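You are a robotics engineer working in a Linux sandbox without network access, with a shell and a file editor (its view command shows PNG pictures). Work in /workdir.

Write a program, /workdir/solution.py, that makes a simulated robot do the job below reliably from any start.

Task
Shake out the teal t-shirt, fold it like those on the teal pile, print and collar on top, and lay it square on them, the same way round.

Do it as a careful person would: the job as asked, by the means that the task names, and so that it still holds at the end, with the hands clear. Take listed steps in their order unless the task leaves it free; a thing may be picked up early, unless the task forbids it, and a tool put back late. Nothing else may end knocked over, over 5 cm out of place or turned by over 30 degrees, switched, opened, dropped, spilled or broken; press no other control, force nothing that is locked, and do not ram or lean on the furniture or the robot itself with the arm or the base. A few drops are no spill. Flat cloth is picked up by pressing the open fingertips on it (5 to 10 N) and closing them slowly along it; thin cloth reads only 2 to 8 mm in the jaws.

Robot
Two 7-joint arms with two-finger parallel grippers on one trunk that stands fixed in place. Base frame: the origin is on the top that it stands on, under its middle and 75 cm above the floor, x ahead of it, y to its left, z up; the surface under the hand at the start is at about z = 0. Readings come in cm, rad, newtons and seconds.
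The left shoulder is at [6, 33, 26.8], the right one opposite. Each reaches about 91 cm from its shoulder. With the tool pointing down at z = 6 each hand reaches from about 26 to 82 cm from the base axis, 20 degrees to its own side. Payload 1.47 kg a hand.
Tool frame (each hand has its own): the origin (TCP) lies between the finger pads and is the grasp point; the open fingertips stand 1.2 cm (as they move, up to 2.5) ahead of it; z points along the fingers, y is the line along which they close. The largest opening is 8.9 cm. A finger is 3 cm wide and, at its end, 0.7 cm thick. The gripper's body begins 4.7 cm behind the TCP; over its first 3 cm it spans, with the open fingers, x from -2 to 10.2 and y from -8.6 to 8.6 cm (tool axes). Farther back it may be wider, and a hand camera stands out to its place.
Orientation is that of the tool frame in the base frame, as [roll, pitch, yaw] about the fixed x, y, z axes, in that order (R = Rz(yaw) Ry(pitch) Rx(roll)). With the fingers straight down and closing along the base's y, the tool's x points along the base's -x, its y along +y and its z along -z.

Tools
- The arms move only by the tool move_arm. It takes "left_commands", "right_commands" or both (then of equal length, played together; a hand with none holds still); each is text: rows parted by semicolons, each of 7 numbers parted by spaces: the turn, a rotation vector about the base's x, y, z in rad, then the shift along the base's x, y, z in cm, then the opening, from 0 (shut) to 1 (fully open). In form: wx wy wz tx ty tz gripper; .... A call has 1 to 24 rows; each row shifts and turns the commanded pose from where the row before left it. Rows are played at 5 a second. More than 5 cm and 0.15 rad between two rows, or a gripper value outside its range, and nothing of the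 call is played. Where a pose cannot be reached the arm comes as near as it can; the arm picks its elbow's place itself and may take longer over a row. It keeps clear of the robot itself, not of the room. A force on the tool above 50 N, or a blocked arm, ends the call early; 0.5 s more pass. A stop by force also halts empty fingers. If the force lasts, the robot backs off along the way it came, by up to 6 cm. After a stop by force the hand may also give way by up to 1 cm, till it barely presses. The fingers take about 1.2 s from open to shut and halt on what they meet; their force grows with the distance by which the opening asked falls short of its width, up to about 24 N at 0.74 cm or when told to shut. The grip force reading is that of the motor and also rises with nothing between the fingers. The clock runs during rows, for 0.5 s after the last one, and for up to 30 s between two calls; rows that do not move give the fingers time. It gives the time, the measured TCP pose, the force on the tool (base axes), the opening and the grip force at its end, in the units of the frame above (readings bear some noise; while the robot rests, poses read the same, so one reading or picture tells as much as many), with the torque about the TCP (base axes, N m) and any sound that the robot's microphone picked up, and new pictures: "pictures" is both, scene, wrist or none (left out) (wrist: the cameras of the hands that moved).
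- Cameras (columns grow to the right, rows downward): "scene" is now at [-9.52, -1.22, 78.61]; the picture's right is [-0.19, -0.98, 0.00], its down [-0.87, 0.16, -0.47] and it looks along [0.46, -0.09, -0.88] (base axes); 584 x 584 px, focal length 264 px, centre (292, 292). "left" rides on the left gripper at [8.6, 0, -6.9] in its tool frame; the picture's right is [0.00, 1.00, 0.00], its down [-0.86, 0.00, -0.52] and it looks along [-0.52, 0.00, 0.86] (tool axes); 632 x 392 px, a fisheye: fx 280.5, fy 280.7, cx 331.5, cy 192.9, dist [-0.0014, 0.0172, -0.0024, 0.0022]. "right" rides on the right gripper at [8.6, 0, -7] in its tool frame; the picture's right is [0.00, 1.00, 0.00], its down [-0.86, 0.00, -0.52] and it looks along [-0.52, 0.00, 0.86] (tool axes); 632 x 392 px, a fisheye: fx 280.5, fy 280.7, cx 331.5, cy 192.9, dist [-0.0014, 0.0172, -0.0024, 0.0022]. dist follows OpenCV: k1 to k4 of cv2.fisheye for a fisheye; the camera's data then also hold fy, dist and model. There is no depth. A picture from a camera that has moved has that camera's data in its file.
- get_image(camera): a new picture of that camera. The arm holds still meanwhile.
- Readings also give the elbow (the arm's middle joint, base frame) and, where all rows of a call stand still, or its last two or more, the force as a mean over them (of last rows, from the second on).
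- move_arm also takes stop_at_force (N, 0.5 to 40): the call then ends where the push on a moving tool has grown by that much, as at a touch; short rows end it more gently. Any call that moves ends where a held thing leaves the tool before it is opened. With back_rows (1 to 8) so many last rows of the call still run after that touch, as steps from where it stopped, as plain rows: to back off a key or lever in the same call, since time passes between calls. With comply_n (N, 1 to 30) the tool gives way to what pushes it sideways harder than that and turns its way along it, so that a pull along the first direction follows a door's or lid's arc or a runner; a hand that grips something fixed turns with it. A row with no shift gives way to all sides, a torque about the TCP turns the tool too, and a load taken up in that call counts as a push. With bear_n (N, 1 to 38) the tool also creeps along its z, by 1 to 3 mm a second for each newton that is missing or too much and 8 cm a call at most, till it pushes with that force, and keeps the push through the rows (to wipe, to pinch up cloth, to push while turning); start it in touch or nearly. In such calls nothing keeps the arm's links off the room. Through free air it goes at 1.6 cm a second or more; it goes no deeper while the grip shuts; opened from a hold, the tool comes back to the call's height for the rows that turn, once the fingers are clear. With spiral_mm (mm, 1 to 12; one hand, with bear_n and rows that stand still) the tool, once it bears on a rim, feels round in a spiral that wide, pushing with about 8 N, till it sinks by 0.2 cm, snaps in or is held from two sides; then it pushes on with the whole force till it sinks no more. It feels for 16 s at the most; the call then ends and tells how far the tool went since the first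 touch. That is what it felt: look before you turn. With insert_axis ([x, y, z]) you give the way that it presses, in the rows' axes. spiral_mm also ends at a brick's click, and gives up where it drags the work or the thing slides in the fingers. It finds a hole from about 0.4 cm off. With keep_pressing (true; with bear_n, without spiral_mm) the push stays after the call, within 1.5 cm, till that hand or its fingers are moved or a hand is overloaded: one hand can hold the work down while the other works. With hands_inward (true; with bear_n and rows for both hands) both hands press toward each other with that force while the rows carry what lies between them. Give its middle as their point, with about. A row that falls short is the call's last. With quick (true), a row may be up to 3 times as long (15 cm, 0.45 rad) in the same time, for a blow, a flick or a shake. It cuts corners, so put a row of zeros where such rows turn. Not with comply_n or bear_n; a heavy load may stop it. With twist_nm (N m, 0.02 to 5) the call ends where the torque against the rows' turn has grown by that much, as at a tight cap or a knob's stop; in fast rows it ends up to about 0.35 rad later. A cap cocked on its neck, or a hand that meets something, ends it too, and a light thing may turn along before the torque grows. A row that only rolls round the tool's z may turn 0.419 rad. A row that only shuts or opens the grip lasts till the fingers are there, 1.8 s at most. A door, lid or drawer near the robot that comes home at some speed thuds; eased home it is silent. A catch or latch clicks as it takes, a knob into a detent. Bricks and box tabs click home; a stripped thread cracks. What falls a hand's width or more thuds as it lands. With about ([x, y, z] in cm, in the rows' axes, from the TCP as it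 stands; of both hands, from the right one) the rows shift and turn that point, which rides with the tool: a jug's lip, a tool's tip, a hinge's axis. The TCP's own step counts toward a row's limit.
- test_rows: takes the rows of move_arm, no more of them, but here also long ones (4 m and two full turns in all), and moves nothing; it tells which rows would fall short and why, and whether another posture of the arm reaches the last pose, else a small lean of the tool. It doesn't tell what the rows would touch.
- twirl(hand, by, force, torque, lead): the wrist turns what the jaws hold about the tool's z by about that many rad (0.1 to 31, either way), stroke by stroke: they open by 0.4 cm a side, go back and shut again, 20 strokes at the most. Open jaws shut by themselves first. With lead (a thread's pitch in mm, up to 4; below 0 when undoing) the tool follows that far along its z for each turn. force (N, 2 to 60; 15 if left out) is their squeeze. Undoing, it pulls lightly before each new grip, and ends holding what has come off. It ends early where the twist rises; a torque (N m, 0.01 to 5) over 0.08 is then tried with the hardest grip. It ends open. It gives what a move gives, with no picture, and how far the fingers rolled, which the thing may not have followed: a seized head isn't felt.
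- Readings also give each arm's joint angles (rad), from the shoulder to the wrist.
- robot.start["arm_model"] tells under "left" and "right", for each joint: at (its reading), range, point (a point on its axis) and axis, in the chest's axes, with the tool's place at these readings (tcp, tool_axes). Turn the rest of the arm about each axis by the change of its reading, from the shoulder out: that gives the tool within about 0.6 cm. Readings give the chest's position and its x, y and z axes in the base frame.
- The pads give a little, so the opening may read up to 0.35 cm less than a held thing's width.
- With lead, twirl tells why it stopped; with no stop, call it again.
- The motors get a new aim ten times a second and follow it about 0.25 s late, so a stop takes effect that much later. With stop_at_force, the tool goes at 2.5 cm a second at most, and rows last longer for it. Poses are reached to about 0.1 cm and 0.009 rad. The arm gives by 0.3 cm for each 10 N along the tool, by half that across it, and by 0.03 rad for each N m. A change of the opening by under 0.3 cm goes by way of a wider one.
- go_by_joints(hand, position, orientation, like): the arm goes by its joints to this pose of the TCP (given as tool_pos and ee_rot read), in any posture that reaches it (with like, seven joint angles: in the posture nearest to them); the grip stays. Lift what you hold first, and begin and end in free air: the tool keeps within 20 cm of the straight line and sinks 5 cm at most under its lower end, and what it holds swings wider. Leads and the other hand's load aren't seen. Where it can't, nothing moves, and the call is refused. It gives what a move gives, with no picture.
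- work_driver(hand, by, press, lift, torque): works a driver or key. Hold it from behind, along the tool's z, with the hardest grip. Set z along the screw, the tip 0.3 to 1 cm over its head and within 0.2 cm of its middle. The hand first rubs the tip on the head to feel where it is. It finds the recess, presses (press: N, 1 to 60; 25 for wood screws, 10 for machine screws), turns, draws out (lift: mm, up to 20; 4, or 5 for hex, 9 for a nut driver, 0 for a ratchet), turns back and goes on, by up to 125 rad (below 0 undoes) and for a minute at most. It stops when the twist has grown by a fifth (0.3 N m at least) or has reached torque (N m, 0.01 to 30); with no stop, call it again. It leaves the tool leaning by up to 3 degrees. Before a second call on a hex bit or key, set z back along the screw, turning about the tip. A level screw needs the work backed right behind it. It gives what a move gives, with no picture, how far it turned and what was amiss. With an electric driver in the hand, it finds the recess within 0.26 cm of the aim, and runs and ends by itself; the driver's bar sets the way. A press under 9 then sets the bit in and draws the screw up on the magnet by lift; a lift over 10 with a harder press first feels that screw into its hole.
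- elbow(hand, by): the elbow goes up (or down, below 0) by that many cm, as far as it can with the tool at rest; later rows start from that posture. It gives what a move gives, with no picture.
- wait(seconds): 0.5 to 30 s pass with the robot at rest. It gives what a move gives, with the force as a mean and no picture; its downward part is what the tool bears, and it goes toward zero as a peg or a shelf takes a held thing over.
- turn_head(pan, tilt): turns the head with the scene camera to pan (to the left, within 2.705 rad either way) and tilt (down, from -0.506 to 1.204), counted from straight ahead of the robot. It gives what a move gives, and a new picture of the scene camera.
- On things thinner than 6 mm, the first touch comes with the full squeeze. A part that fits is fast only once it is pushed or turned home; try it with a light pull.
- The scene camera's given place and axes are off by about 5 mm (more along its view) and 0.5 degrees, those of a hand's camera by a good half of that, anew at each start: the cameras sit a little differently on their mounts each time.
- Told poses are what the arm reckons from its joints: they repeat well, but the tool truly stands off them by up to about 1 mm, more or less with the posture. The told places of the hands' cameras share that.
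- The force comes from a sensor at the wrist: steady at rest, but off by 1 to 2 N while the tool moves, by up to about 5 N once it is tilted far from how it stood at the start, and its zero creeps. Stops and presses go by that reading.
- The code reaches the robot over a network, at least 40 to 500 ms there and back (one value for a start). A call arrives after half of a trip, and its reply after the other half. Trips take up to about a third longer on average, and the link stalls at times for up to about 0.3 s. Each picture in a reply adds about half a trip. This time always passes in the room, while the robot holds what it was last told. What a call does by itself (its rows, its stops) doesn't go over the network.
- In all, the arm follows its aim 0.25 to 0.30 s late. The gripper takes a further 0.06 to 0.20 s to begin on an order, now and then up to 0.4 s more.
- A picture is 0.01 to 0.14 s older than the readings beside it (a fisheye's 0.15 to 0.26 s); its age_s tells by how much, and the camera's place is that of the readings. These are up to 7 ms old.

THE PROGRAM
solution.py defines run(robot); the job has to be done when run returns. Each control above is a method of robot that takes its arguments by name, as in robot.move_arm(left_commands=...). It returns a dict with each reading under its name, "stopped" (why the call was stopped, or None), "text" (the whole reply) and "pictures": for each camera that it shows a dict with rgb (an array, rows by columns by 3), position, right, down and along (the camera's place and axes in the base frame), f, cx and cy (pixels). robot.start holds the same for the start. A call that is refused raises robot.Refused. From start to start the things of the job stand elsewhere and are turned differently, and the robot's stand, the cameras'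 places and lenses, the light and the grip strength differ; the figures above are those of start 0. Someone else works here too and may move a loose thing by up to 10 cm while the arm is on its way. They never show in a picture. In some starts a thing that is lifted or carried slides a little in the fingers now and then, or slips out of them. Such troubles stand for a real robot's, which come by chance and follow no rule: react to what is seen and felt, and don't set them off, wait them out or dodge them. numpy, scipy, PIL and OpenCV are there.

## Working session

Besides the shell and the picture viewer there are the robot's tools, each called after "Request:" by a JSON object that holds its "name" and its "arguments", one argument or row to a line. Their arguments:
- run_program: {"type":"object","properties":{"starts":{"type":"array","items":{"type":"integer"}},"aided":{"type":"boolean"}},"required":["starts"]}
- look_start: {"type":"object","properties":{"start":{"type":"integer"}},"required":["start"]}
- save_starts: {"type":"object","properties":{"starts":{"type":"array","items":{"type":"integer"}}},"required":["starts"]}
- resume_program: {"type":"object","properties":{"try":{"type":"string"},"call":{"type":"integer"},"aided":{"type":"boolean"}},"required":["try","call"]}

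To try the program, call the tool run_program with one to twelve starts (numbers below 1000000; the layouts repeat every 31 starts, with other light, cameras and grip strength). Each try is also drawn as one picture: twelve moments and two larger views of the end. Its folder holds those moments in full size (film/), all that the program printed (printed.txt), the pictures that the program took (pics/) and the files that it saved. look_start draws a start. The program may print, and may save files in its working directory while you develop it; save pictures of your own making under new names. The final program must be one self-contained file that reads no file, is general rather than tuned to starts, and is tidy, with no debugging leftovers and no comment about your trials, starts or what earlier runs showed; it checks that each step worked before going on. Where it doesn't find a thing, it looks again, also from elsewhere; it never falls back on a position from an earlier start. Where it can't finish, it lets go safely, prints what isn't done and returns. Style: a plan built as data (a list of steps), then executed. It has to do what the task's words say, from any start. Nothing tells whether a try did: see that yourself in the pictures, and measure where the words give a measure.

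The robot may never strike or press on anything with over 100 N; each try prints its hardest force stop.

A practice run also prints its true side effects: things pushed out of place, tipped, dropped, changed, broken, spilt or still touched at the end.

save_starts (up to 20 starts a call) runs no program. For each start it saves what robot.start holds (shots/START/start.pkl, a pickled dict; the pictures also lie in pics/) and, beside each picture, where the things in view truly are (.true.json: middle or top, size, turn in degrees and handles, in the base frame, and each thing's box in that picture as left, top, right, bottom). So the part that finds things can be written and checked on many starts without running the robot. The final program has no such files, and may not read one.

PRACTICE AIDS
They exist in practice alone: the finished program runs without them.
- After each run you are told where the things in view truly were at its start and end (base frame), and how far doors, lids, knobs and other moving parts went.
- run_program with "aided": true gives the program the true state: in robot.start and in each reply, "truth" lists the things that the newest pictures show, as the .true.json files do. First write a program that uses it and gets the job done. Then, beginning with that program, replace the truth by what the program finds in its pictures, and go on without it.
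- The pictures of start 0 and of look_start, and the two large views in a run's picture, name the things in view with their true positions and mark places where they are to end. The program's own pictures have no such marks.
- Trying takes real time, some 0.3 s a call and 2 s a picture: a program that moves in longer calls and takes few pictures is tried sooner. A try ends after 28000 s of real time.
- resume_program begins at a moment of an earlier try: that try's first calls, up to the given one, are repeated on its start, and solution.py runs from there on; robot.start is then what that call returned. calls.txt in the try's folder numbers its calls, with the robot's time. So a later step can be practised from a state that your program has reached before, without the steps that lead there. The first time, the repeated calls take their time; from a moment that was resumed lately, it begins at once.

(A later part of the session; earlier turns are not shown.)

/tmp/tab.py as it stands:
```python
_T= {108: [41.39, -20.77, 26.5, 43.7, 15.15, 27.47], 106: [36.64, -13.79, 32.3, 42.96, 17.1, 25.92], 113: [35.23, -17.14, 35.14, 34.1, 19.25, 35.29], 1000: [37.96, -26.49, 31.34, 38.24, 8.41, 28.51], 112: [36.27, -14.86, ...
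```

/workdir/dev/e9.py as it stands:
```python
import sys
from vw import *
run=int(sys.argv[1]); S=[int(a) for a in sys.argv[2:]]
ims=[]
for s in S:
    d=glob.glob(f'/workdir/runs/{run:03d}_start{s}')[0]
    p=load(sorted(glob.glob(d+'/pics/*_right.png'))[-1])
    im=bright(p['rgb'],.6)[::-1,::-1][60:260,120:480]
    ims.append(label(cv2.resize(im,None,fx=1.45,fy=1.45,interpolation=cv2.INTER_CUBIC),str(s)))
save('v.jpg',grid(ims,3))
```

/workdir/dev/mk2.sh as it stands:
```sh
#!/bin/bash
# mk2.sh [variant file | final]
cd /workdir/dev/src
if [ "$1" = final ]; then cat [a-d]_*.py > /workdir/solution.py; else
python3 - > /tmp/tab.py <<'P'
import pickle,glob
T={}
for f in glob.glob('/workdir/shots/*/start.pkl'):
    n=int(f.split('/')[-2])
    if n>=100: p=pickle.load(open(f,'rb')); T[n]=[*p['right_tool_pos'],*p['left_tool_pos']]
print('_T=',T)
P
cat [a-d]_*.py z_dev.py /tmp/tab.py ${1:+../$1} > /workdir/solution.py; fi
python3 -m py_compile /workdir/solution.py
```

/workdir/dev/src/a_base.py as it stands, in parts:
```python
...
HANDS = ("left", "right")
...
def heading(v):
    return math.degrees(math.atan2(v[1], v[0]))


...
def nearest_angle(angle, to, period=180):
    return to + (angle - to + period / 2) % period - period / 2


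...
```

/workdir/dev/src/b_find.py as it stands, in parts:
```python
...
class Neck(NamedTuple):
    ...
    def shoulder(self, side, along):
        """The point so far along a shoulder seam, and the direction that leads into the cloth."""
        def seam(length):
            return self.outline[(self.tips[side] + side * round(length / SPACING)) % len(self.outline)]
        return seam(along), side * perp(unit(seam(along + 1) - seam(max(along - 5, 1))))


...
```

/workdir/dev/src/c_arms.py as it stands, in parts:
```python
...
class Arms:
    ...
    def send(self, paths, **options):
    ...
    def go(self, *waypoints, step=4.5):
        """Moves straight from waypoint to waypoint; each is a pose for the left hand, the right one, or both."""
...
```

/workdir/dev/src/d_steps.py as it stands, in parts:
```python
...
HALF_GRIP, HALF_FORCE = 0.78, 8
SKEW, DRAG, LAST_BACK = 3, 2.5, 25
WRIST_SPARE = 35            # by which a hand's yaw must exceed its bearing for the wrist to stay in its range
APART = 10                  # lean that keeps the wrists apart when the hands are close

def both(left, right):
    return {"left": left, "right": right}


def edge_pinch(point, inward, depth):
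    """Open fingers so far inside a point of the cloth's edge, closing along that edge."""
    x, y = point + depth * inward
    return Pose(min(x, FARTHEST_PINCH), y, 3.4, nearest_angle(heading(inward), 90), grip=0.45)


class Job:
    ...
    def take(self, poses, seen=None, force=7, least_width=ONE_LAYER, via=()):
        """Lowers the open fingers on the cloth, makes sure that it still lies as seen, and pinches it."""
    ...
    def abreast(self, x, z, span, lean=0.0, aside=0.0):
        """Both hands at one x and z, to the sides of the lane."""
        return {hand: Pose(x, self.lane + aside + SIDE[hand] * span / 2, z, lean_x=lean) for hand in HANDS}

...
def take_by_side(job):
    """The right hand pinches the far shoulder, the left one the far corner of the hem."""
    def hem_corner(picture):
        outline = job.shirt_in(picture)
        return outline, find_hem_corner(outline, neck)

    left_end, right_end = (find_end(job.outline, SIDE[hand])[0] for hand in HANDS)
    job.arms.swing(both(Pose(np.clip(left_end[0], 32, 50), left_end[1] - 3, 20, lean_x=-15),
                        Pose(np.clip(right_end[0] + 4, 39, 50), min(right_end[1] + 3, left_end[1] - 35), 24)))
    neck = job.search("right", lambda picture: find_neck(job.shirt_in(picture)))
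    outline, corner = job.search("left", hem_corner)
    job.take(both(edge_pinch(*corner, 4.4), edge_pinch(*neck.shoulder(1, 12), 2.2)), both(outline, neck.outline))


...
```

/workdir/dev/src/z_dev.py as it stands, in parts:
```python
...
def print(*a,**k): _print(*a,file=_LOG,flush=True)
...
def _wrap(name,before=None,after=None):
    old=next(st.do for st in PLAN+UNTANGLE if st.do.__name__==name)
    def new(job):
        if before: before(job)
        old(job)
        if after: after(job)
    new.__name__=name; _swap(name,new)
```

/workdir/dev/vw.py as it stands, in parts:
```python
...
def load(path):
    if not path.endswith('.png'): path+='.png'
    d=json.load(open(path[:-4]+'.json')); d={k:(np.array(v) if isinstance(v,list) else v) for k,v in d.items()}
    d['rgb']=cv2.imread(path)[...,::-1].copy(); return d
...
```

```bash
cd /workdir/dev; python3 - <<'P'
f='src/d_steps.py'; s=open(f).read()
s=s.replace("""def edge_pinch(point, inward, depth):""","""def edge_pinch(point, inward, depth, grip=0.45):""")
s=s.replace("nearest_angle(heading(inward), 90), grip=0.45)","nearest_angle(heading(inward), 90), grip=grip)")
s=s.replace("job.take(both(edge_pinch(*corner, 4.4), edge_pinch(*neck.shoulder(1, 12), 2.2)), both(outline, neck.outline))",
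"job.take(both(edge_pinch(*corner, C_DEPTH, C_GRIP), edge_pinch(*neck.shoulder(1, 12), 2.2)), both(outline, neck.outline), C_FORCE)")
s=s.replace("SKEW, DRAG, LAST_BACK = 3, 2.5, 25\n","SKEW, DRAG, LAST_BACK = 3, 2.5, 25\nC_DEPTH, C_GRIP, C_FORCE = 4.4, 0.45, 7\n")
open(f,'w').write(s)
P
cat > v3.py <<'P'
def _variant(S,proxy):
    d,g,f={105:(4.4,.45,7),106:(5.5,.45,7),107:(5.5,.65,7),108:(5.5,.8,7),109:(5,.6,7),110:(5.5,.65,9.5),111:(4.4,.65,7),112:(6.2,.65,7),113:(5.5,.65,7),114:(6.2,.8,7)}[S]
    globals().update(C_DEPTH=d,C_GRIP=g,C_FORCE=f); print('variant',d,g,f)
    def pull(job):
        a=job.arms
        a.go(job.abreast(40,22,48),job.abreast(44,36,52))
        for span in np.arange(53,68,1.):
            p=job.abreast(44,36,span)
            a.send({h:[p[h]]*3 for h in HANDS})
            print('span',span,'w %.2f %.2f'%(a.reading['left_width'],a.reading['right_width']),np.round(a.reading['left_force'],2).tolist(),np.round(a.reading['right_force'],2).tolist())
            if min(a.reading['left_width'],a.reading['right_width'])<.05: break
        raise _Enough
    _wrap('shake_out',before=pull)
P
./mk2.sh v3.py; cd /tmp; python3 /workdir/dev/fake3.py 107 0 | tail -3; grep -v '^#' log.txt | tail -4
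```

```text
span 65.0 w 0.70 0.70 [0.0, 0.0, 0.0] [0.0, 0.0, 0.0]
span 66.0 w 0.70 0.70 [0.0, 0.0, 0.0] [0.0, 0.0, 0.0]
span 67.0 w 0.70 0.70 [0.0, 0.0, 0.0] [0.0, 0.0, 0.0]
enough
```

Request:
{"name": "run_program", "arguments": {
  "starts": [105,106,107,108,109,110,111,112,113,114],
  "aided": true
}}

```text
start 105: the program ran to its end; ended at 42 s after 25 calls; force stops 0; side effects: studio tee is still touched; picture: runs/017_start105/film.png
truly, at the start (base frame, cm): teal t-shirt middle [27.6, -1.9, 2.1], its own corners (two of the hem, then the upper outer ends) [[20.0, 1.2, 0.2], [31.2, 21.4, 0.2], [48.7, -13.8, 1.8], [11.4, 6.2, 0.3]], the middle of its top edge [25.0, -23.4, 0.2], 40% lying open; folded teal t-shirt middle [36.7, 41.4, 2.9], turned 91.0 degrees; folded teal t-shirt middle [34.9, 40.9, 0.9], turned 89.0 degrees
truly, at the end (base frame, cm): teal t-shirt middle [40.2, -15.5, 16.0], its own corners (two of the hem, then the upper outer ends) [[29.7, 12.1, 1.5], [43.4, 24.0, 31.4], [44.9, -32.5, 21.4], [19.2, -24.8, 0.2]], the middle of its top edge [41.3, -45.0, 17.1], 32% lying open; circuit card middle [26.9, -51.5, 4.0], turned 90.0 degrees; folded teal t-shirt middle [36.7, 41.4, 2.9], turned 91.0 degrees; folded teal t-shirt middle [34.9, 40.9, 0.9], turned 89.0 degrees; microphone capsule middle [19.8, -51.5, 3.4], turned 90.0 degrees; pop screen middle [9.5, -51.5, 10.3], turned 90.0 degrees; rubber damper middle [24.0, -60.0, 0.5], turned 90.0 degrees

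start 106: the program ran to its end; ended at 39 s after 20 calls; force stops 0; side effects: studio tee is still touched; picture: runs/017_start106/film.png
truly, at the start (base frame, cm): teal t-shirt middle [34.0, -0.6, 2.1], its own corners (two of the hem, then the upper outer ends) [[26.4, 2.7, 0.2], [38.3, 22.5, 0.2], [54.7, -13.2, 1.8], [18.0, 8.0, 0.3]], the middle of its top edge [30.7, -22.0, 0.2], 40% lying open; folded teal t-shirt middle [36.7, 41.4, 2.9], turned 91.0 degrees; folded teal t-shirt middle [34.9, 40.9, 0.9], turned 89.0 degrees
truly, at the end (base frame, cm): teal t-shirt middle [40.5, -22.2, 8.6], its own corners (two of the hem, then the upper outer ends) [[34.8, 9.0, 1.3], [39.7, 2.0, 2.6], [43.5, -41.3, 17.9], [22.8, -21.3, 0.1]], the middle of its top edge [38.8, -44.2, 18.4], 28% lying open; circuit card middle [26.9, -51.5, 4.0], turned 90.0 degrees; folded teal t-shirt middle [36.7, 41.4, 2.9], turned 91.0 degrees; folded teal t-shirt middle [34.9, 40.9, 0.9], turned 89.0 degrees; microphone capsule middle [19.8, -51.5, 3.4], turned 90.0 degrees; pop screen middle [9.5, -51.5, 10.3], turned 90.0 degrees

start 107: the program ran to its end; ended at 31 s after 20 calls; force stops 0; side effects: studio tee is still touched; picture: runs/017_start107/film.png
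truly, at the start (base frame, cm): teal t-shirt middle [29.4, -1.7, 2.1], its own corners (two of the hem, then the upper outer ends) [[21.9, 1.7, 0.2], [33.9, 21.4, 0.2], [50.0, -14.5, 1.8], [13.5, 7.1, 0.3]], the middle of its top edge [25.9, -23.1, 0.2], 40% lying open; folded teal t-shirt middle [36.7, 41.4, 2.9], turned 91.0 degrees; folded teal t-shirt middle [34.9, 40.9, 0.9], turned 89.0 degrees; circuit card middle [26.9, -51.5, 4.0], turned 90.0 degrees
truly, at the end (base frame, cm): teal t-shirt middle [42.4, -1.4, 6.0], its own corners (two of the hem, then the upper outer ends) [[33.8, 13.1, 0.6], [42.8, 26.0, 33.2], [47.4, -10.5, 0.1], [23.4, -16.9, 0.1]], the middle of its top edge [48.9, -26.3, 1.3], 28% lying open; circuit card middle [26.9, -51.5, 4.0], turned 90.0 degrees; folded teal t-shirt middle [36.7, 41.4, 2.9], turned 91.0 degrees; folded teal t-shirt middle [34.9, 40.9, 0.9], turned 89.0 degrees; microphone capsule middle [19.8, -51.5, 3.4], turned 90.0 degrees; pop screen middle [9.5, -51.5, 10.3], turned 90.0 degrees; rubber damper middle [24.0, -60.0, 0.5], turned 90.0 degrees

start 108: the program ran to its end; ended at 37 s after 25 calls; force stops 0; side effects: studio tee is still touched; picture: runs/017_start108/film.png
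truly, at the start (base frame, cm): teal t-shirt middle [28.6, -2.1, 2.1], its own corners (two of the hem, then the upper outer ends) [[20.9, 0.9, 0.2], [31.8, 21.2, 0.2], [49.9, -13.7, 1.8], [12.2, 5.7, 0.3]], the middle of its top edge [26.4, -23.7, 0.2], 40% lying open; folded teal t-shirt middle [36.7, 41.4, 2.9], turned 91.0 degrees; folded teal t-shirt middle [34.9, 40.9, 0.9], turned 89.0 degrees; circuit card middle [26.9, -51.5, 4.0], turned 90.0 degrees; microphone capsule middle [19.8, -51.5, 3.4], turned 90.0 degrees
truly, at the end (base frame, cm): teal t-shirt middle [41.5, -12.2, 17.2], its own corners (two of the hem, then the upper outer ends) [[33.6, 10.5, 0.8], [42.7, 27.5, 33.9], [45.1, -30.1, 22.7], [22.0, -20.0, 0.2]], the middle of its top edge [42.6, -41.8, 17.2], 25% lying open; circuit card middle [26.9, -51.5, 4.0], turned 90.0 degrees; folded teal t-shirt middle [36.7, 41.4, 2.9], turned 91.0 degrees; folded teal t-shirt middle [34.9, 40.9, 0.9], turned 89.0 degrees; microphone capsule middle [19.8, -51.5, 3.4], turned 90.0 degrees; pop screen middle [9.5, -51.5, 10.3], turned 90.0 degrees; rubber damper middle [24.0, -60.0, 0.5], turned 90.0 degrees

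start 109: the program ran to its end; ended at 37 s after 25 calls; force stops 0; side effects: studio tee is still touched; picture: runs/017_start109/film.png
truly, at the start (base frame, cm): teal t-shirt middle [31.8, -4.8, 2.1], its own corners (two of the hem, then the upper outer ends) [[23.9, -2.4, 0.2], [33.1, 18.7, 0.2], [54.0, -14.6, 1.8], [14.8, 1.7, 0.3]], the middle of its top edge [31.3, -26.4, 0.2], 40% lying open; folded teal t-shirt middle [36.7, 41.4, 2.9], turned 91.0 degrees; folded teal t-shirt middle [34.9, 40.9, 0.9], turned 89.0 degrees
truly, at the end (base frame, cm): teal t-shirt middle [41.1, -13.0, 16.8], its own corners (two of the hem, then the upper outer ends) [[31.5, 13.9, 0.9], [44.0, 27.7, 33.4], [45.5, -30.6, 22.3], [20.8, -22.1, 0.2]], the middle of its top edge [42.5, -42.9, 17.0], 27% lying open; circuit card middle [26.9, -51.5, 4.0], turned 90.0 degrees; folded teal t-shirt middle [36.7, 41.4, 2.9], turned 91.0 degrees; folded teal t-shirt middle [34.9, 40.9, 0.9], turned 89.0 degrees; microphone capsule middle [19.8, -51.5, 3.4], turned 90.0 degrees; pop screen middle [9.5, -51.5, 10.3], turned 90.0 degrees; rubber damper middle [24.0, -60.0, 0.5], turned 90.0 degrees

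start 110: the program ran to its end; ended at 41 s after 25 calls; force stops 0; side effects: studio tee is still touched; picture: runs/017_start110/film.png
truly, at the start (base frame, cm): teal t-shirt middle [29.7, -3.2, 2.1], its own corners (two of the hem, then the upper outer ends) [[22.0, -0.2, 0.2], [33.0, 20.1, 0.2], [51.0, -14.9, 1.8], [13.3, 4.7, 0.3]], the middle of its top edge [27.4, -24.7, 0.2], 40% lying open; folded teal t-shirt middle [36.6, 41.4, 2.9], turned 91.0 degrees; folded teal t-shirt middle [34.9, 40.9, 0.9], turned 89.0 degrees
truly, at the end (base frame, cm): teal t-shirt middle [41.1, -16.2, 15.6], its own corners (two of the hem, then the upper outer ends) [[30.6, 11.0, 0.9], [45.0, 21.5, 30.2], [46.5, -32.7, 20.6], [21.5, -25.2, 0.2]], the middle of its top edge [41.3, -45.7, 18.3], 29% lying open; circuit card middle [26.9, -51.5, 4.0], turned 90.0 degrees; folded teal t-shirt middle [36.6, 41.4, 2.9], turned 91.0 degrees; folded teal t-shirt middle [34.9, 40.9, 0.9], turned 89.0 degrees; microphone capsule middle [19.8, -51.5, 3.4], turned 90.0 degrees; pop screen middle [9.5, -51.5, 10.3], turned 90.0 degrees; rubber damper middle [24.0, -60.0, 0.5], turned 90.0 degrees

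start 111: the program ran to its end; ended at 37 s after 24 calls; force stops 0; side effects: studio tee is still touched; picture: runs/017_start111/film.png
truly, at the start (base frame, cm): teal t-shirt middle [28.8, -7.4, 2.1], its own corners (two of the hem, then the upper outer ends) [[21.5, -3.5, 0.2], [34.9, 15.4, 0.2], [48.5, -21.5, 1.8], [13.5, 2.4, 0.3]], the middle of its top edge [23.9, -28.5, 0.2], 40% lying open; folded teal t-shirt middle [36.7, 36.4, 2.9], turned 91.0 degrees; folded teal t-shirt middle [34.9, 35.9, 0.9], turned 89.0 degrees; circuit card middle [26.9, -56.5, 4.0], turned 90.0 degrees
truly, at the end (base frame, cm): teal t-shirt middle [42.1, -5.5, 5.4], its own corners (two of the hem, then the upper outer ends) [[32.5, 8.1, 1.4], [43.9, 21.9, 33.7], [46.7, -14.3, 0.1], [23.4, -24.1, 0.1]], the middle of its top edge [43.8, -31.2, 4.2], 27% lying open; circuit card middle [26.9, -56.5, 4.0], turned 90.0 degrees; folded teal t-shirt middle [36.7, 36.4, 2.9], turned 91.0 degrees; folded teal t-shirt middle [34.9, 35.9, 0.9], turned 89.0 degrees; microphone capsule middle [19.8, -56.5, 3.4], turned 90.0 degrees; pop screen middle [9.5, -56.5, 10.3], turned 90.0 degrees; rubber damper middle [24.0, -65.0, 0.5], turned 90.0 degrees

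start 112: the program ran to its end; ended at 37 s after 24 calls; force stops 0; side effects: studio tee is still touched; picture: runs/017_start112/film.png
truly, at the start (base frame, cm): teal t-shirt middle [32.0, -1.4, 2.1], its own corners (two of the hem, then the upper outer ends) [[24.5, 2.1, 0.2], [36.8, 21.6, 0.2], [52.4, -14.4, 1.8], [16.2, 7.6, 0.3]], the middle of its top edge [28.3, -22.7, 0.2], 40% lying open; folded teal t-shirt middle [36.7, 41.4, 2.9], turned 91.0 degrees; folded teal t-shirt middle [34.9, 40.9, 0.9], turned 89.0 degrees
truly, at the end (base frame, cm): teal t-shirt middle [41.3, -1.9, 5.4], its own corners (two of the hem, then the upper outer ends) [[31.0, 19.4, 1.2], [45.0, 27.0, 29.9], [45.5, -11.4, 1.1], [21.4, -18.8, 0.5]], the middle of its top edge [36.6, -25.3, 1.9], 32% lying open; circuit card middle [26.9, -51.5, 4.0], turned 90.0 degrees; folded teal t-shirt middle [36.7, 41.4, 2.9], turned 91.0 degrees; folded teal t-shirt middle [34.9, 40.9, 0.9], turned 89.0 degrees; microphone capsule middle [19.8, -51.5, 3.4], turned 90.0 degrees; pop screen middle [9.5, -51.5, 10.3], turned 90.0 degrees; rubber damper middle [24.0, -60.0, 0.5], turned 90.0 degrees

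start 113: the program ran to its end; ended at 42 s after 24 calls; force stops 0; side effects: studio tee is still touched; picture: runs/017_start113/film.png
truly, at the start (base frame, cm): teal t-shirt middle [31.3, -1.1, 2.1], its own corners (two of the hem, then the upper outer ends) [[23.8, 2.4, 0.2], [36.0, 22.0, 0.2], [51.8, -14.0, 1.8], [15.4, 7.7, 0.3]], the middle of its top edge [27.7, -22.5, 0.2], 40% lying open; folded teal t-shirt middle [36.6, 41.4, 2.9], turned 91.0 degrees; folded teal t-shirt middle [34.9, 40.9, 0.9], turned 89.0 degrees
truly, at the end (base frame, cm): teal t-shirt middle [41.5, -24.2, 8.6], its own corners (two of the hem, then the upper outer ends) [[37.8, 8.5, 1.6], [41.6, -1.3, 3.6], [45.5, -41.9, 18.0], [21.3, -25.0, 0.2]], the middle of its top edge [40.2, -45.9, 18.1], 27% lying open; circuit card middle [26.9, -51.5, 4.0], turned 90.0 degrees; folded teal t-shirt middle [36.6, 41.4, 2.9], turned 91.0 degrees; folded teal t-shirt middle [34.9, 40.9, 0.9], turned 89.0 degrees; microphone capsule middle [19.8, -51.5, 3.4], turned 90.0 degrees; pop screen middle [9.5, -51.5, 10.3], turned 90.0 degrees; rubber damper middle [24.0, -60.0, 0.5], turned 90.0 degrees

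start 114: the program ran to its end; ended at 39 s after 25 calls; force stops 0; side effects: studio tee is still touched; picture: runs/017_start114/film.png
truly, at the start (base frame, cm): teal t-shirt middle [27.7, -8.9, 2.1], its own corners (two of the hem, then the upper outer ends) [[19.8, -6.4, 0.2], [29.3, 14.6, 0.2], [49.8, -18.9, 1.8], [10.8, -2.2, 0.3]], the middle of its top edge [27.0, -30.5, 0.2], 40% lying open; folded teal t-shirt middle [36.7, 36.4, 2.9], turned 91.0 degrees; folded teal t-shirt middle [34.9, 35.9, 0.9], turned 89.0 degrees
truly, at the end (base frame, cm): teal t-shirt middle [41.6, -17.7, 17.4], its own corners (two of the hem, then the upper outer ends) [[35.2, 4.5, 0.6], [45.3, 20.6, 29.9], [45.8, -36.0, 22.0], [22.6, -24.8, 0.2]], the middle of its top edge [42.5, -47.2, 17.4], 24% lying open; circuit card middle [26.9, -56.5, 4.0], turned 90.0 degrees; folded teal t-shirt middle [36.7, 36.4, 2.9], turned 91.0 degrees; folded teal t-shirt middle [34.9, 35.9, 0.9], turned 89.0 degrees; microphone capsule middle [19.8, -56.5, 3.4], turned 90.0 degrees; pop screen middle [9.5, -56.5, 10.3], turned 90.0 degrees; rubber damper middle [24.0, -65.0, 0.5], turned 90.0 degrees
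```

```bash
cd /workdir; python3 - <<'P'
import re,glob,json
for d in sorted(glob.glob('runs/017_start*')):
    L=open(d+'/log.txt').read()
    print(d[-3:],re.findall(r'variant (.*)',L),re.findall(r'pinch: .*? (w[\d.]+).*? (w[\d.]+)',L))
    for k,name in ((1,'wl'),(2,'wr'),(3,'T')):
        R=re.findall(r'span ([\d.]+) w ([\d.]+) ([\d.]+) (\[.*?\]) (\[.*?\])',L)
        print('   ',name.ljust(2),*[r[k] if k<3 else '%4.1f'%((json.loads(r[4])[1]-json.loads(r[3])[1])/2) for r in R])
P
```

```text
105 ['4.4 0.45 7'] [('w0.32', 'w0.40')]
    wl 0.20 0.20 0.20 0.20 0.20 0.20 0.20 0.20 0.20 0.20 0.20 0.20 0.20 0.20 0.20
    wr 0.40 0.40 0.40 0.40 0.40 0.40 0.40 0.40 0.40 0.40 0.40 0.40 0.40 0.40 0.40
    T   0.1  0.2  0.4  0.3  0.5  0.8  1.2  1.4  1.9  3.0  4.2  5.6  7.2  8.8  9.9
106 ['5.5 0.45 7'] [('w0.29', 'w0.43')]
    wl 0.23 0.23 0.23 0.23 0.23 0.23 0.23 0.23 0.23 0.00
    wr 0.40 0.40 0.40 0.40 0.40 0.40 0.40 0.40 0.40 0.40
    T   0.4  0.3  0.6  0.5  0.7  1.1  2.0  2.5  3.0 -0.1
107 ['5.5 0.65 7'] [('w0.48', 'w0.51')]
    wl 0.32 0.32 0.32 0.32 0.32 0.32 0.32 0.32 0.32 0.32
    wr 0.48 0.48 0.48 0.48 0.48 0.48 0.48 0.48 0.48 0.00
    T   0.2  0.3  0.8  0.9  1.5  2.3  3.2  4.2  5.2  0.1
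108 ['5.5 0.8 7'] [('w0.51', 'w0.44')]
    wl 0.37 0.37 0.37 0.37 0.37 0.37 0.37 0.37 0.37 0.37 0.37 0.37 0.37 0.37 0.37
    wr 0.41 0.41 0.41 0.41 0.41 0.41 0.41 0.41 0.41 0.41 0.41 0.41 0.41 0.41 0.41
    T   0.2  0.6  0.9  1.1  1.8  2.4  3.5  4.9  6.4  8.4 11.0 13.4 16.3 18.8 21.8
109 ['5 0.6 7'] [('w0.41', 'w0.43')]
    wl 0.28 0.28 0.28 0.28 0.28 0.28 0.28 0.28 0.28 0.28 0.28 0.28 0.28 0.28 0.28
    wr 0.41 0.41 0.41 0.41 0.41 0.41 0.41 0.41 0.41 0.41 0.41 0.41 0.41 0.41 0.41
    T   0.5  0.5  0.5  0.9  1.0  1.6  2.5  3.5  4.6  6.2  8.1 10.3 12.9 15.2 16.9
110 ['5.5 0.65 9.5'] [('w0.27', 'w0.35')]
    wl 0.27 0.27 0.27 0.27 0.27 0.27 0.27 0.27 0.27 0.27 0.27 0.27 0.27 0.23 0.23
    wr 0.35 0.35 0.35 0.35 0.35 0.35 0.35 0.35 0.35 0.35 0.35 0.35 0.35 0.35 0.35
    T   0.4  0.2  0.6  0.6  0.8  1.1  1.6  2.5  3.5  4.2  4.7  5.8  7.2  4.5  5.1
111 ['4.4 0.65 7'] [('w0.40', 'w0.48')]
    wl 0.40 0.40 0.40 0.40 0.40 0.40 0.40 0.40 0.40 0.40 0.40 0.36 0.36 0.36
    wr 0.48 0.48 0.48 0.48 0.48 0.48 0.48 0.48 0.48 0.48 0.48 0.48 0.44 0.00
    T   0.3 -0.1  0.2  0.6  0.5  0.8  1.0  2.1  2.8  4.0  5.4  6.7  7.6 -0.2
112 ['6.2 0.65 7'] [('w0.41', 'w0.53')]
    wl 0.36 0.36 0.36 0.36 0.36 0.32 0.32 0.32 0.32 0.24 0.24 0.24 0.24 0.24
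    wr 0.48 0.48 0.48 0.48 0.48 0.48 0.48 0.48 0.48 0.48 0.48 0.48 0.44 0.00
    T   0.5  0.6  0.9  1.2  1.6  2.3  3.4  3.1  3.7  4.0  5.0  6.2  5.7  0.2
113 ['5.5 0.65 7'] [('w0.41', 'w0.44')]
    wl 0.41 0.41 0.41 0.41 0.41 0.41 0.41 0.41 0.41 0.41 0.37 0.33 0.22 0.04
    wr 0.44 0.44 0.44 0.44 0.44 0.44 0.44 0.44 0.44 0.44 0.44 0.44 0.44 0.44
    T   0.6  0.6  0.7  0.9  1.4  1.9  3.1  4.3  5.6  7.3  7.1  7.8  5.1  0.2
114 ['6.2 0.8 7'] [('w0.45', 'w0.40')]
    wl 0.28 0.28 0.28 0.28 0.28 0.28 0.28 0.28 0.28 0.28 0.28 0.28 0.33 0.28 0.28
    wr 0.40 0.40 0.40 0.40 0.40 0.40 0.40 0.40 0.40 0.40 0.40 0.40 0.40 0.40 0.40
    T   0.3  0.3  0.6  0.6  0.9  1.1  1.9  3.0  4.2  5.8  7.7  9.9 12.9 15.4 18.8
```

```bash
cd /workdir; for s in 106 107; do grep -vE "truth|^span" runs/017_start$s/log.txt | sed -E 's/ e\[[^]]*\]//g; s/ q7 [-0-9.]+//g' | cut -c1-260 | tail -14; done; cat runs/016_start106/calls.txt | cut -c1-100 | sed -n 8,14p; ls runs/017_start106 runs/017_start106/film; cat runs/017_start106/printed.txt | head
```

```text
#8 take_by_side look right
#9 [20.1/170] take_by_side pinch: l[37.9 16.5  2.7] w0.29 F[-1.1 -1.2  6.7] r[ 49.2 -22.8   2.8] w0.43 F[0.8 0.3 6.8] 
#10 [23.1/257] ? : l[43.9 17.1 35.6] w0.23 F[ 0.  -0.1 -0.6] r[ 43.8 -35.2  35.6] w0.40 F[ 0.   0.  -0.7] 
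#11 [24.7/281] ? : l[44.  17.4 36. ] w0.23 F[ 0.2 -0.5 -0.4] r[ 44.  -35.5  36. ] w0.40 F[-0.4  0.3 -0.9] 
#12 [26.1/303] ? : l[44.  18.  36.1] w0.23 F[ 0.1 -0.3 -0.2] r[ 44.  -36.1  36. ] w0.40 F[-0.2  0.3 -1. ] 
#13 [27.7/327] ? : l[44.  18.4 36. ] w0.23 F[ 0.1 -0.5 -0.5] r[ 44.  -36.5  36.1] w0.40 F[-0.4  0.7 -0.9] 
#14 [29.2/346] ? : l[44. 19. 36.] w0.23 F[ 0.1 -0.5 -0.2] r[ 44.  -37.1  36. ] w0.40 F[-0.3  0.4 -0.9] 
#15 [30.6/366] ? : l[44.  19.4 35.9] w0.23 F[ 0.  -0.7 -0.4] r[ 43.9 -37.6  36. ] w0.40 F[ 0.   0.7 -0.5] 
#16 [32.2/388] ? : l[44. 20. 36.] w0.23 F[ 0.2 -1.   0. ] r[ 44.1 -38.   36. ] w0.40 F[-0.5  1.1 -0.4] 
#17 [33.7/410] ? : l[44.  20.5 36. ] w0.23 F[ 0.  -1.9 -0.4] r[ 43.9 -38.5  36. ] w0.40 F[-0.2  2.1 -1. ] 
#18 [35.2/432] ? : l[44.  20.9 36.1] w0.23 F[ 0.2 -2.6 -0.4] r[ 44.1 -39.1  36. ] w0.40 F[-0.3  2.5 -0.8] 
#19 [36.8/455] ? : l[44.  21.4 35.9] w0.23 F[ 0.  -3.2 -0.1] r[ 44.  -39.5  36. ] w0.40 F[-0.3  2.7 -0.9] 
#20 [38.4/490] ? : l[44.  22.1 36. ] w0.00 F[0.1 0.  0.1] r[ 43.9 -40.2  36. ] w0.40 F[ 0.  -0.1 -1. ] STOP stopped in row 3 (left hand): the held thing left the tool; the commanded pose is now the measured one
enough
#8 take_by_side look right
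#9 [16.5/178] take_by_side pinch: l[33.8 14.7  2.8] w0.48 F[-0.2 -0.4  7. ] r[ 44.  -24.5   2.8] w0.51 F[0.4 0.1 6. ] 
#10 [19.0/262] ? : l[43.8 16.2 35.8] w0.32 F[-0.3  0.1 -0.6] r[ 43.8 -35.9  35.6] w0.48 F[-0.2  0.1 -0.7] 
#11 [20.2/283] ? : l[44.  16.6 35.9] w0.32 F[ 0.1 -0.1 -0.5] r[ 44.  -36.4  36. ] w0.48 F[ 0.1  0.2 -1. ] 
#12 [21.4/304] ? : l[44.  17.1 36. ] w0.32 F[-0.2 -0.3 -0.5] r[ 44.  -36.8  36. ] w0.48 F[ 0.   0.3 -0.7] 
#13 [22.5/325] ? : l[44.  17.6 36. ] w0.32 F[-0.1 -0.6 -0.4] r[ 43.9 -37.4  36. ] w0.48 F[-0.1  0.9 -0.8] 
#14 [23.7/344] ? : l[44.  18.1 36.1] w0.32 F[-0.2 -0.9 -0.6] r[ 44.1 -37.9  36. ] w0.48 F[-0.1  0.8 -0.7] 
#15 [24.9/363] ? : l[44.  18.7 35.9] w0.32 F[-0.2 -1.6 -0.6] r[ 44.  -38.3  36. ] w0.48 F[ 0.1  1.4 -0.9] 
#16 [26.1/385] ? : l[44.  19.1 36. ] w0.32 F[ 0.  -2.3 -0.3] r[ 44.  -38.9  36. ] w0.48 F[ 0.1  2.3 -0.5] 
#17 [27.2/407] ? : l[44.1 19.6 36. ] w0.32 F[-0.4 -3.1 -0.5] r[ 44.  -39.4  36. ] w0.48 F[ 0.2  3.2 -0.7] 
#18 [28.4/430] ? : l[44. 20. 36.] w0.32 F[-0.2 -4.3 -0.6] r[ 44.  -39.8  36. ] w0.48 F[ 0.   4.1 -0.8] 
#19 [29.6/458] ? : l[44.  20.6 36.1] w0.32 F[-0.2 -5.3 -0.4] r[ 44.  -40.3  36. ] w0.48 F[ 0.1  5.2 -0.7] 
#20 [30.7/498] ? : l[44.  21.4 35.9] w0.32 F[ 0.  -0.1 -0.5] r[ 43.9 -41.1  36. ] w0.00 F[0.1 0.  0. ] STOP stopped in row 3 (right hand): the held thing left the tool; the commanded pose is now the measured one
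enough
8 13.4 s get_image
9 20.2 s move_arm
10 25.5 s move_arm
11 28.2 s move_arm
12 32.1 s move_arm
13 34.7 s move_arm
14 36.0 s move_arm
runs/017_start106:
calls.txt
film
film.png
log.txt
pics
printed.txt
solution.py

runs/017_start106/film:
00_0s.png
01_0s.png
02_0s.png
03_9s.png
04_20s.png
05_20s.png
06_26s.png
07_26s.png
08_32s.png
09_38s.png
10_38s.png
11_39s.png
```

```bash
cd /workdir/dev; python3 e9.py 16 105 107 108 109 110 111; cd ..; for s in 105 107 108 109 110 111; do echo $s $(grep -A1 -E "pat_flat|inspect|lay_on" runs/016_start$s/log.txt | grep -oE '"top_z": [0-9.]+' | cut -d' ' -f2); done; grep -c truth runs/016_start109/log.txt; python3 -c "
import json;d=json.load(open('/workdir/shots/105/pics/000_scene.true.json'));print(json.dumps(d)[:1800])"
```

```text
105 44.8 43.6 43.6 9.9 8.8 9.0 9.0 8.8 8.8 8.8 8.8 8.8
107 44.9 43.8 23.4 9.9 8.9 8.9 8.9 8.9 8.9 8.9 8.6 8.5
108 44.8 43.5 9.9 8.5 8.5 8.5 8.5 8.5 8.5 8.1 8.1
109 44.8 43.6 9.8 8.9 8.9 8.9 8.9 8.9 8.9 8.9 8.9
110 44.8 43.5 43.5 9.9 8.7 8.5 8.5 8.5 8.2 7.9 7.9 7.9
111 43.2 43.2 9.5 8.1 8.1 8.1 8.1 8.1 8.0 7.9 7.9
35
{"time_s": 0.0, "things": [{"name": "teal t-shirt", "centre": [27.6, -1.9, 2.1], "corners": [[51.9, -20.8, 0.5], [31.2, 21.4, 0.2], [7.8, 2.4, 0.2], [31.5, -27.8, 0.2]], "top_z": 11.7, "own_corners": [[20.0, 1.2, 0.2], [31.2, 21.4, 0.2], [48.7, -13.8, 1.8], [11.4, 6.2, 0.3]], "lies_open": 0.4, "neck": [25.0, -23.4, 0.2], "box": [203, 227, 326, 340]}, {"name": "folded teal t-shirt", "centre": [36.7, 41.4, 2.9], "size": [28.6, 37.2, 2.0], "yaw": 91.0, "tilt": 0, "foot_top_z": [2.0, 3.9], "box": [101, 248, 187, 341]}, {"name": "folded teal t-shirt", "centre": [34.9, 40.9, 0.9], "size": [28.6, 37.2, 2.0], "yaw": 89.0, "tilt": 0, "foot_top_z": [-0.4, 2.2], "box": [141, 252, 189, 342]}]}
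```

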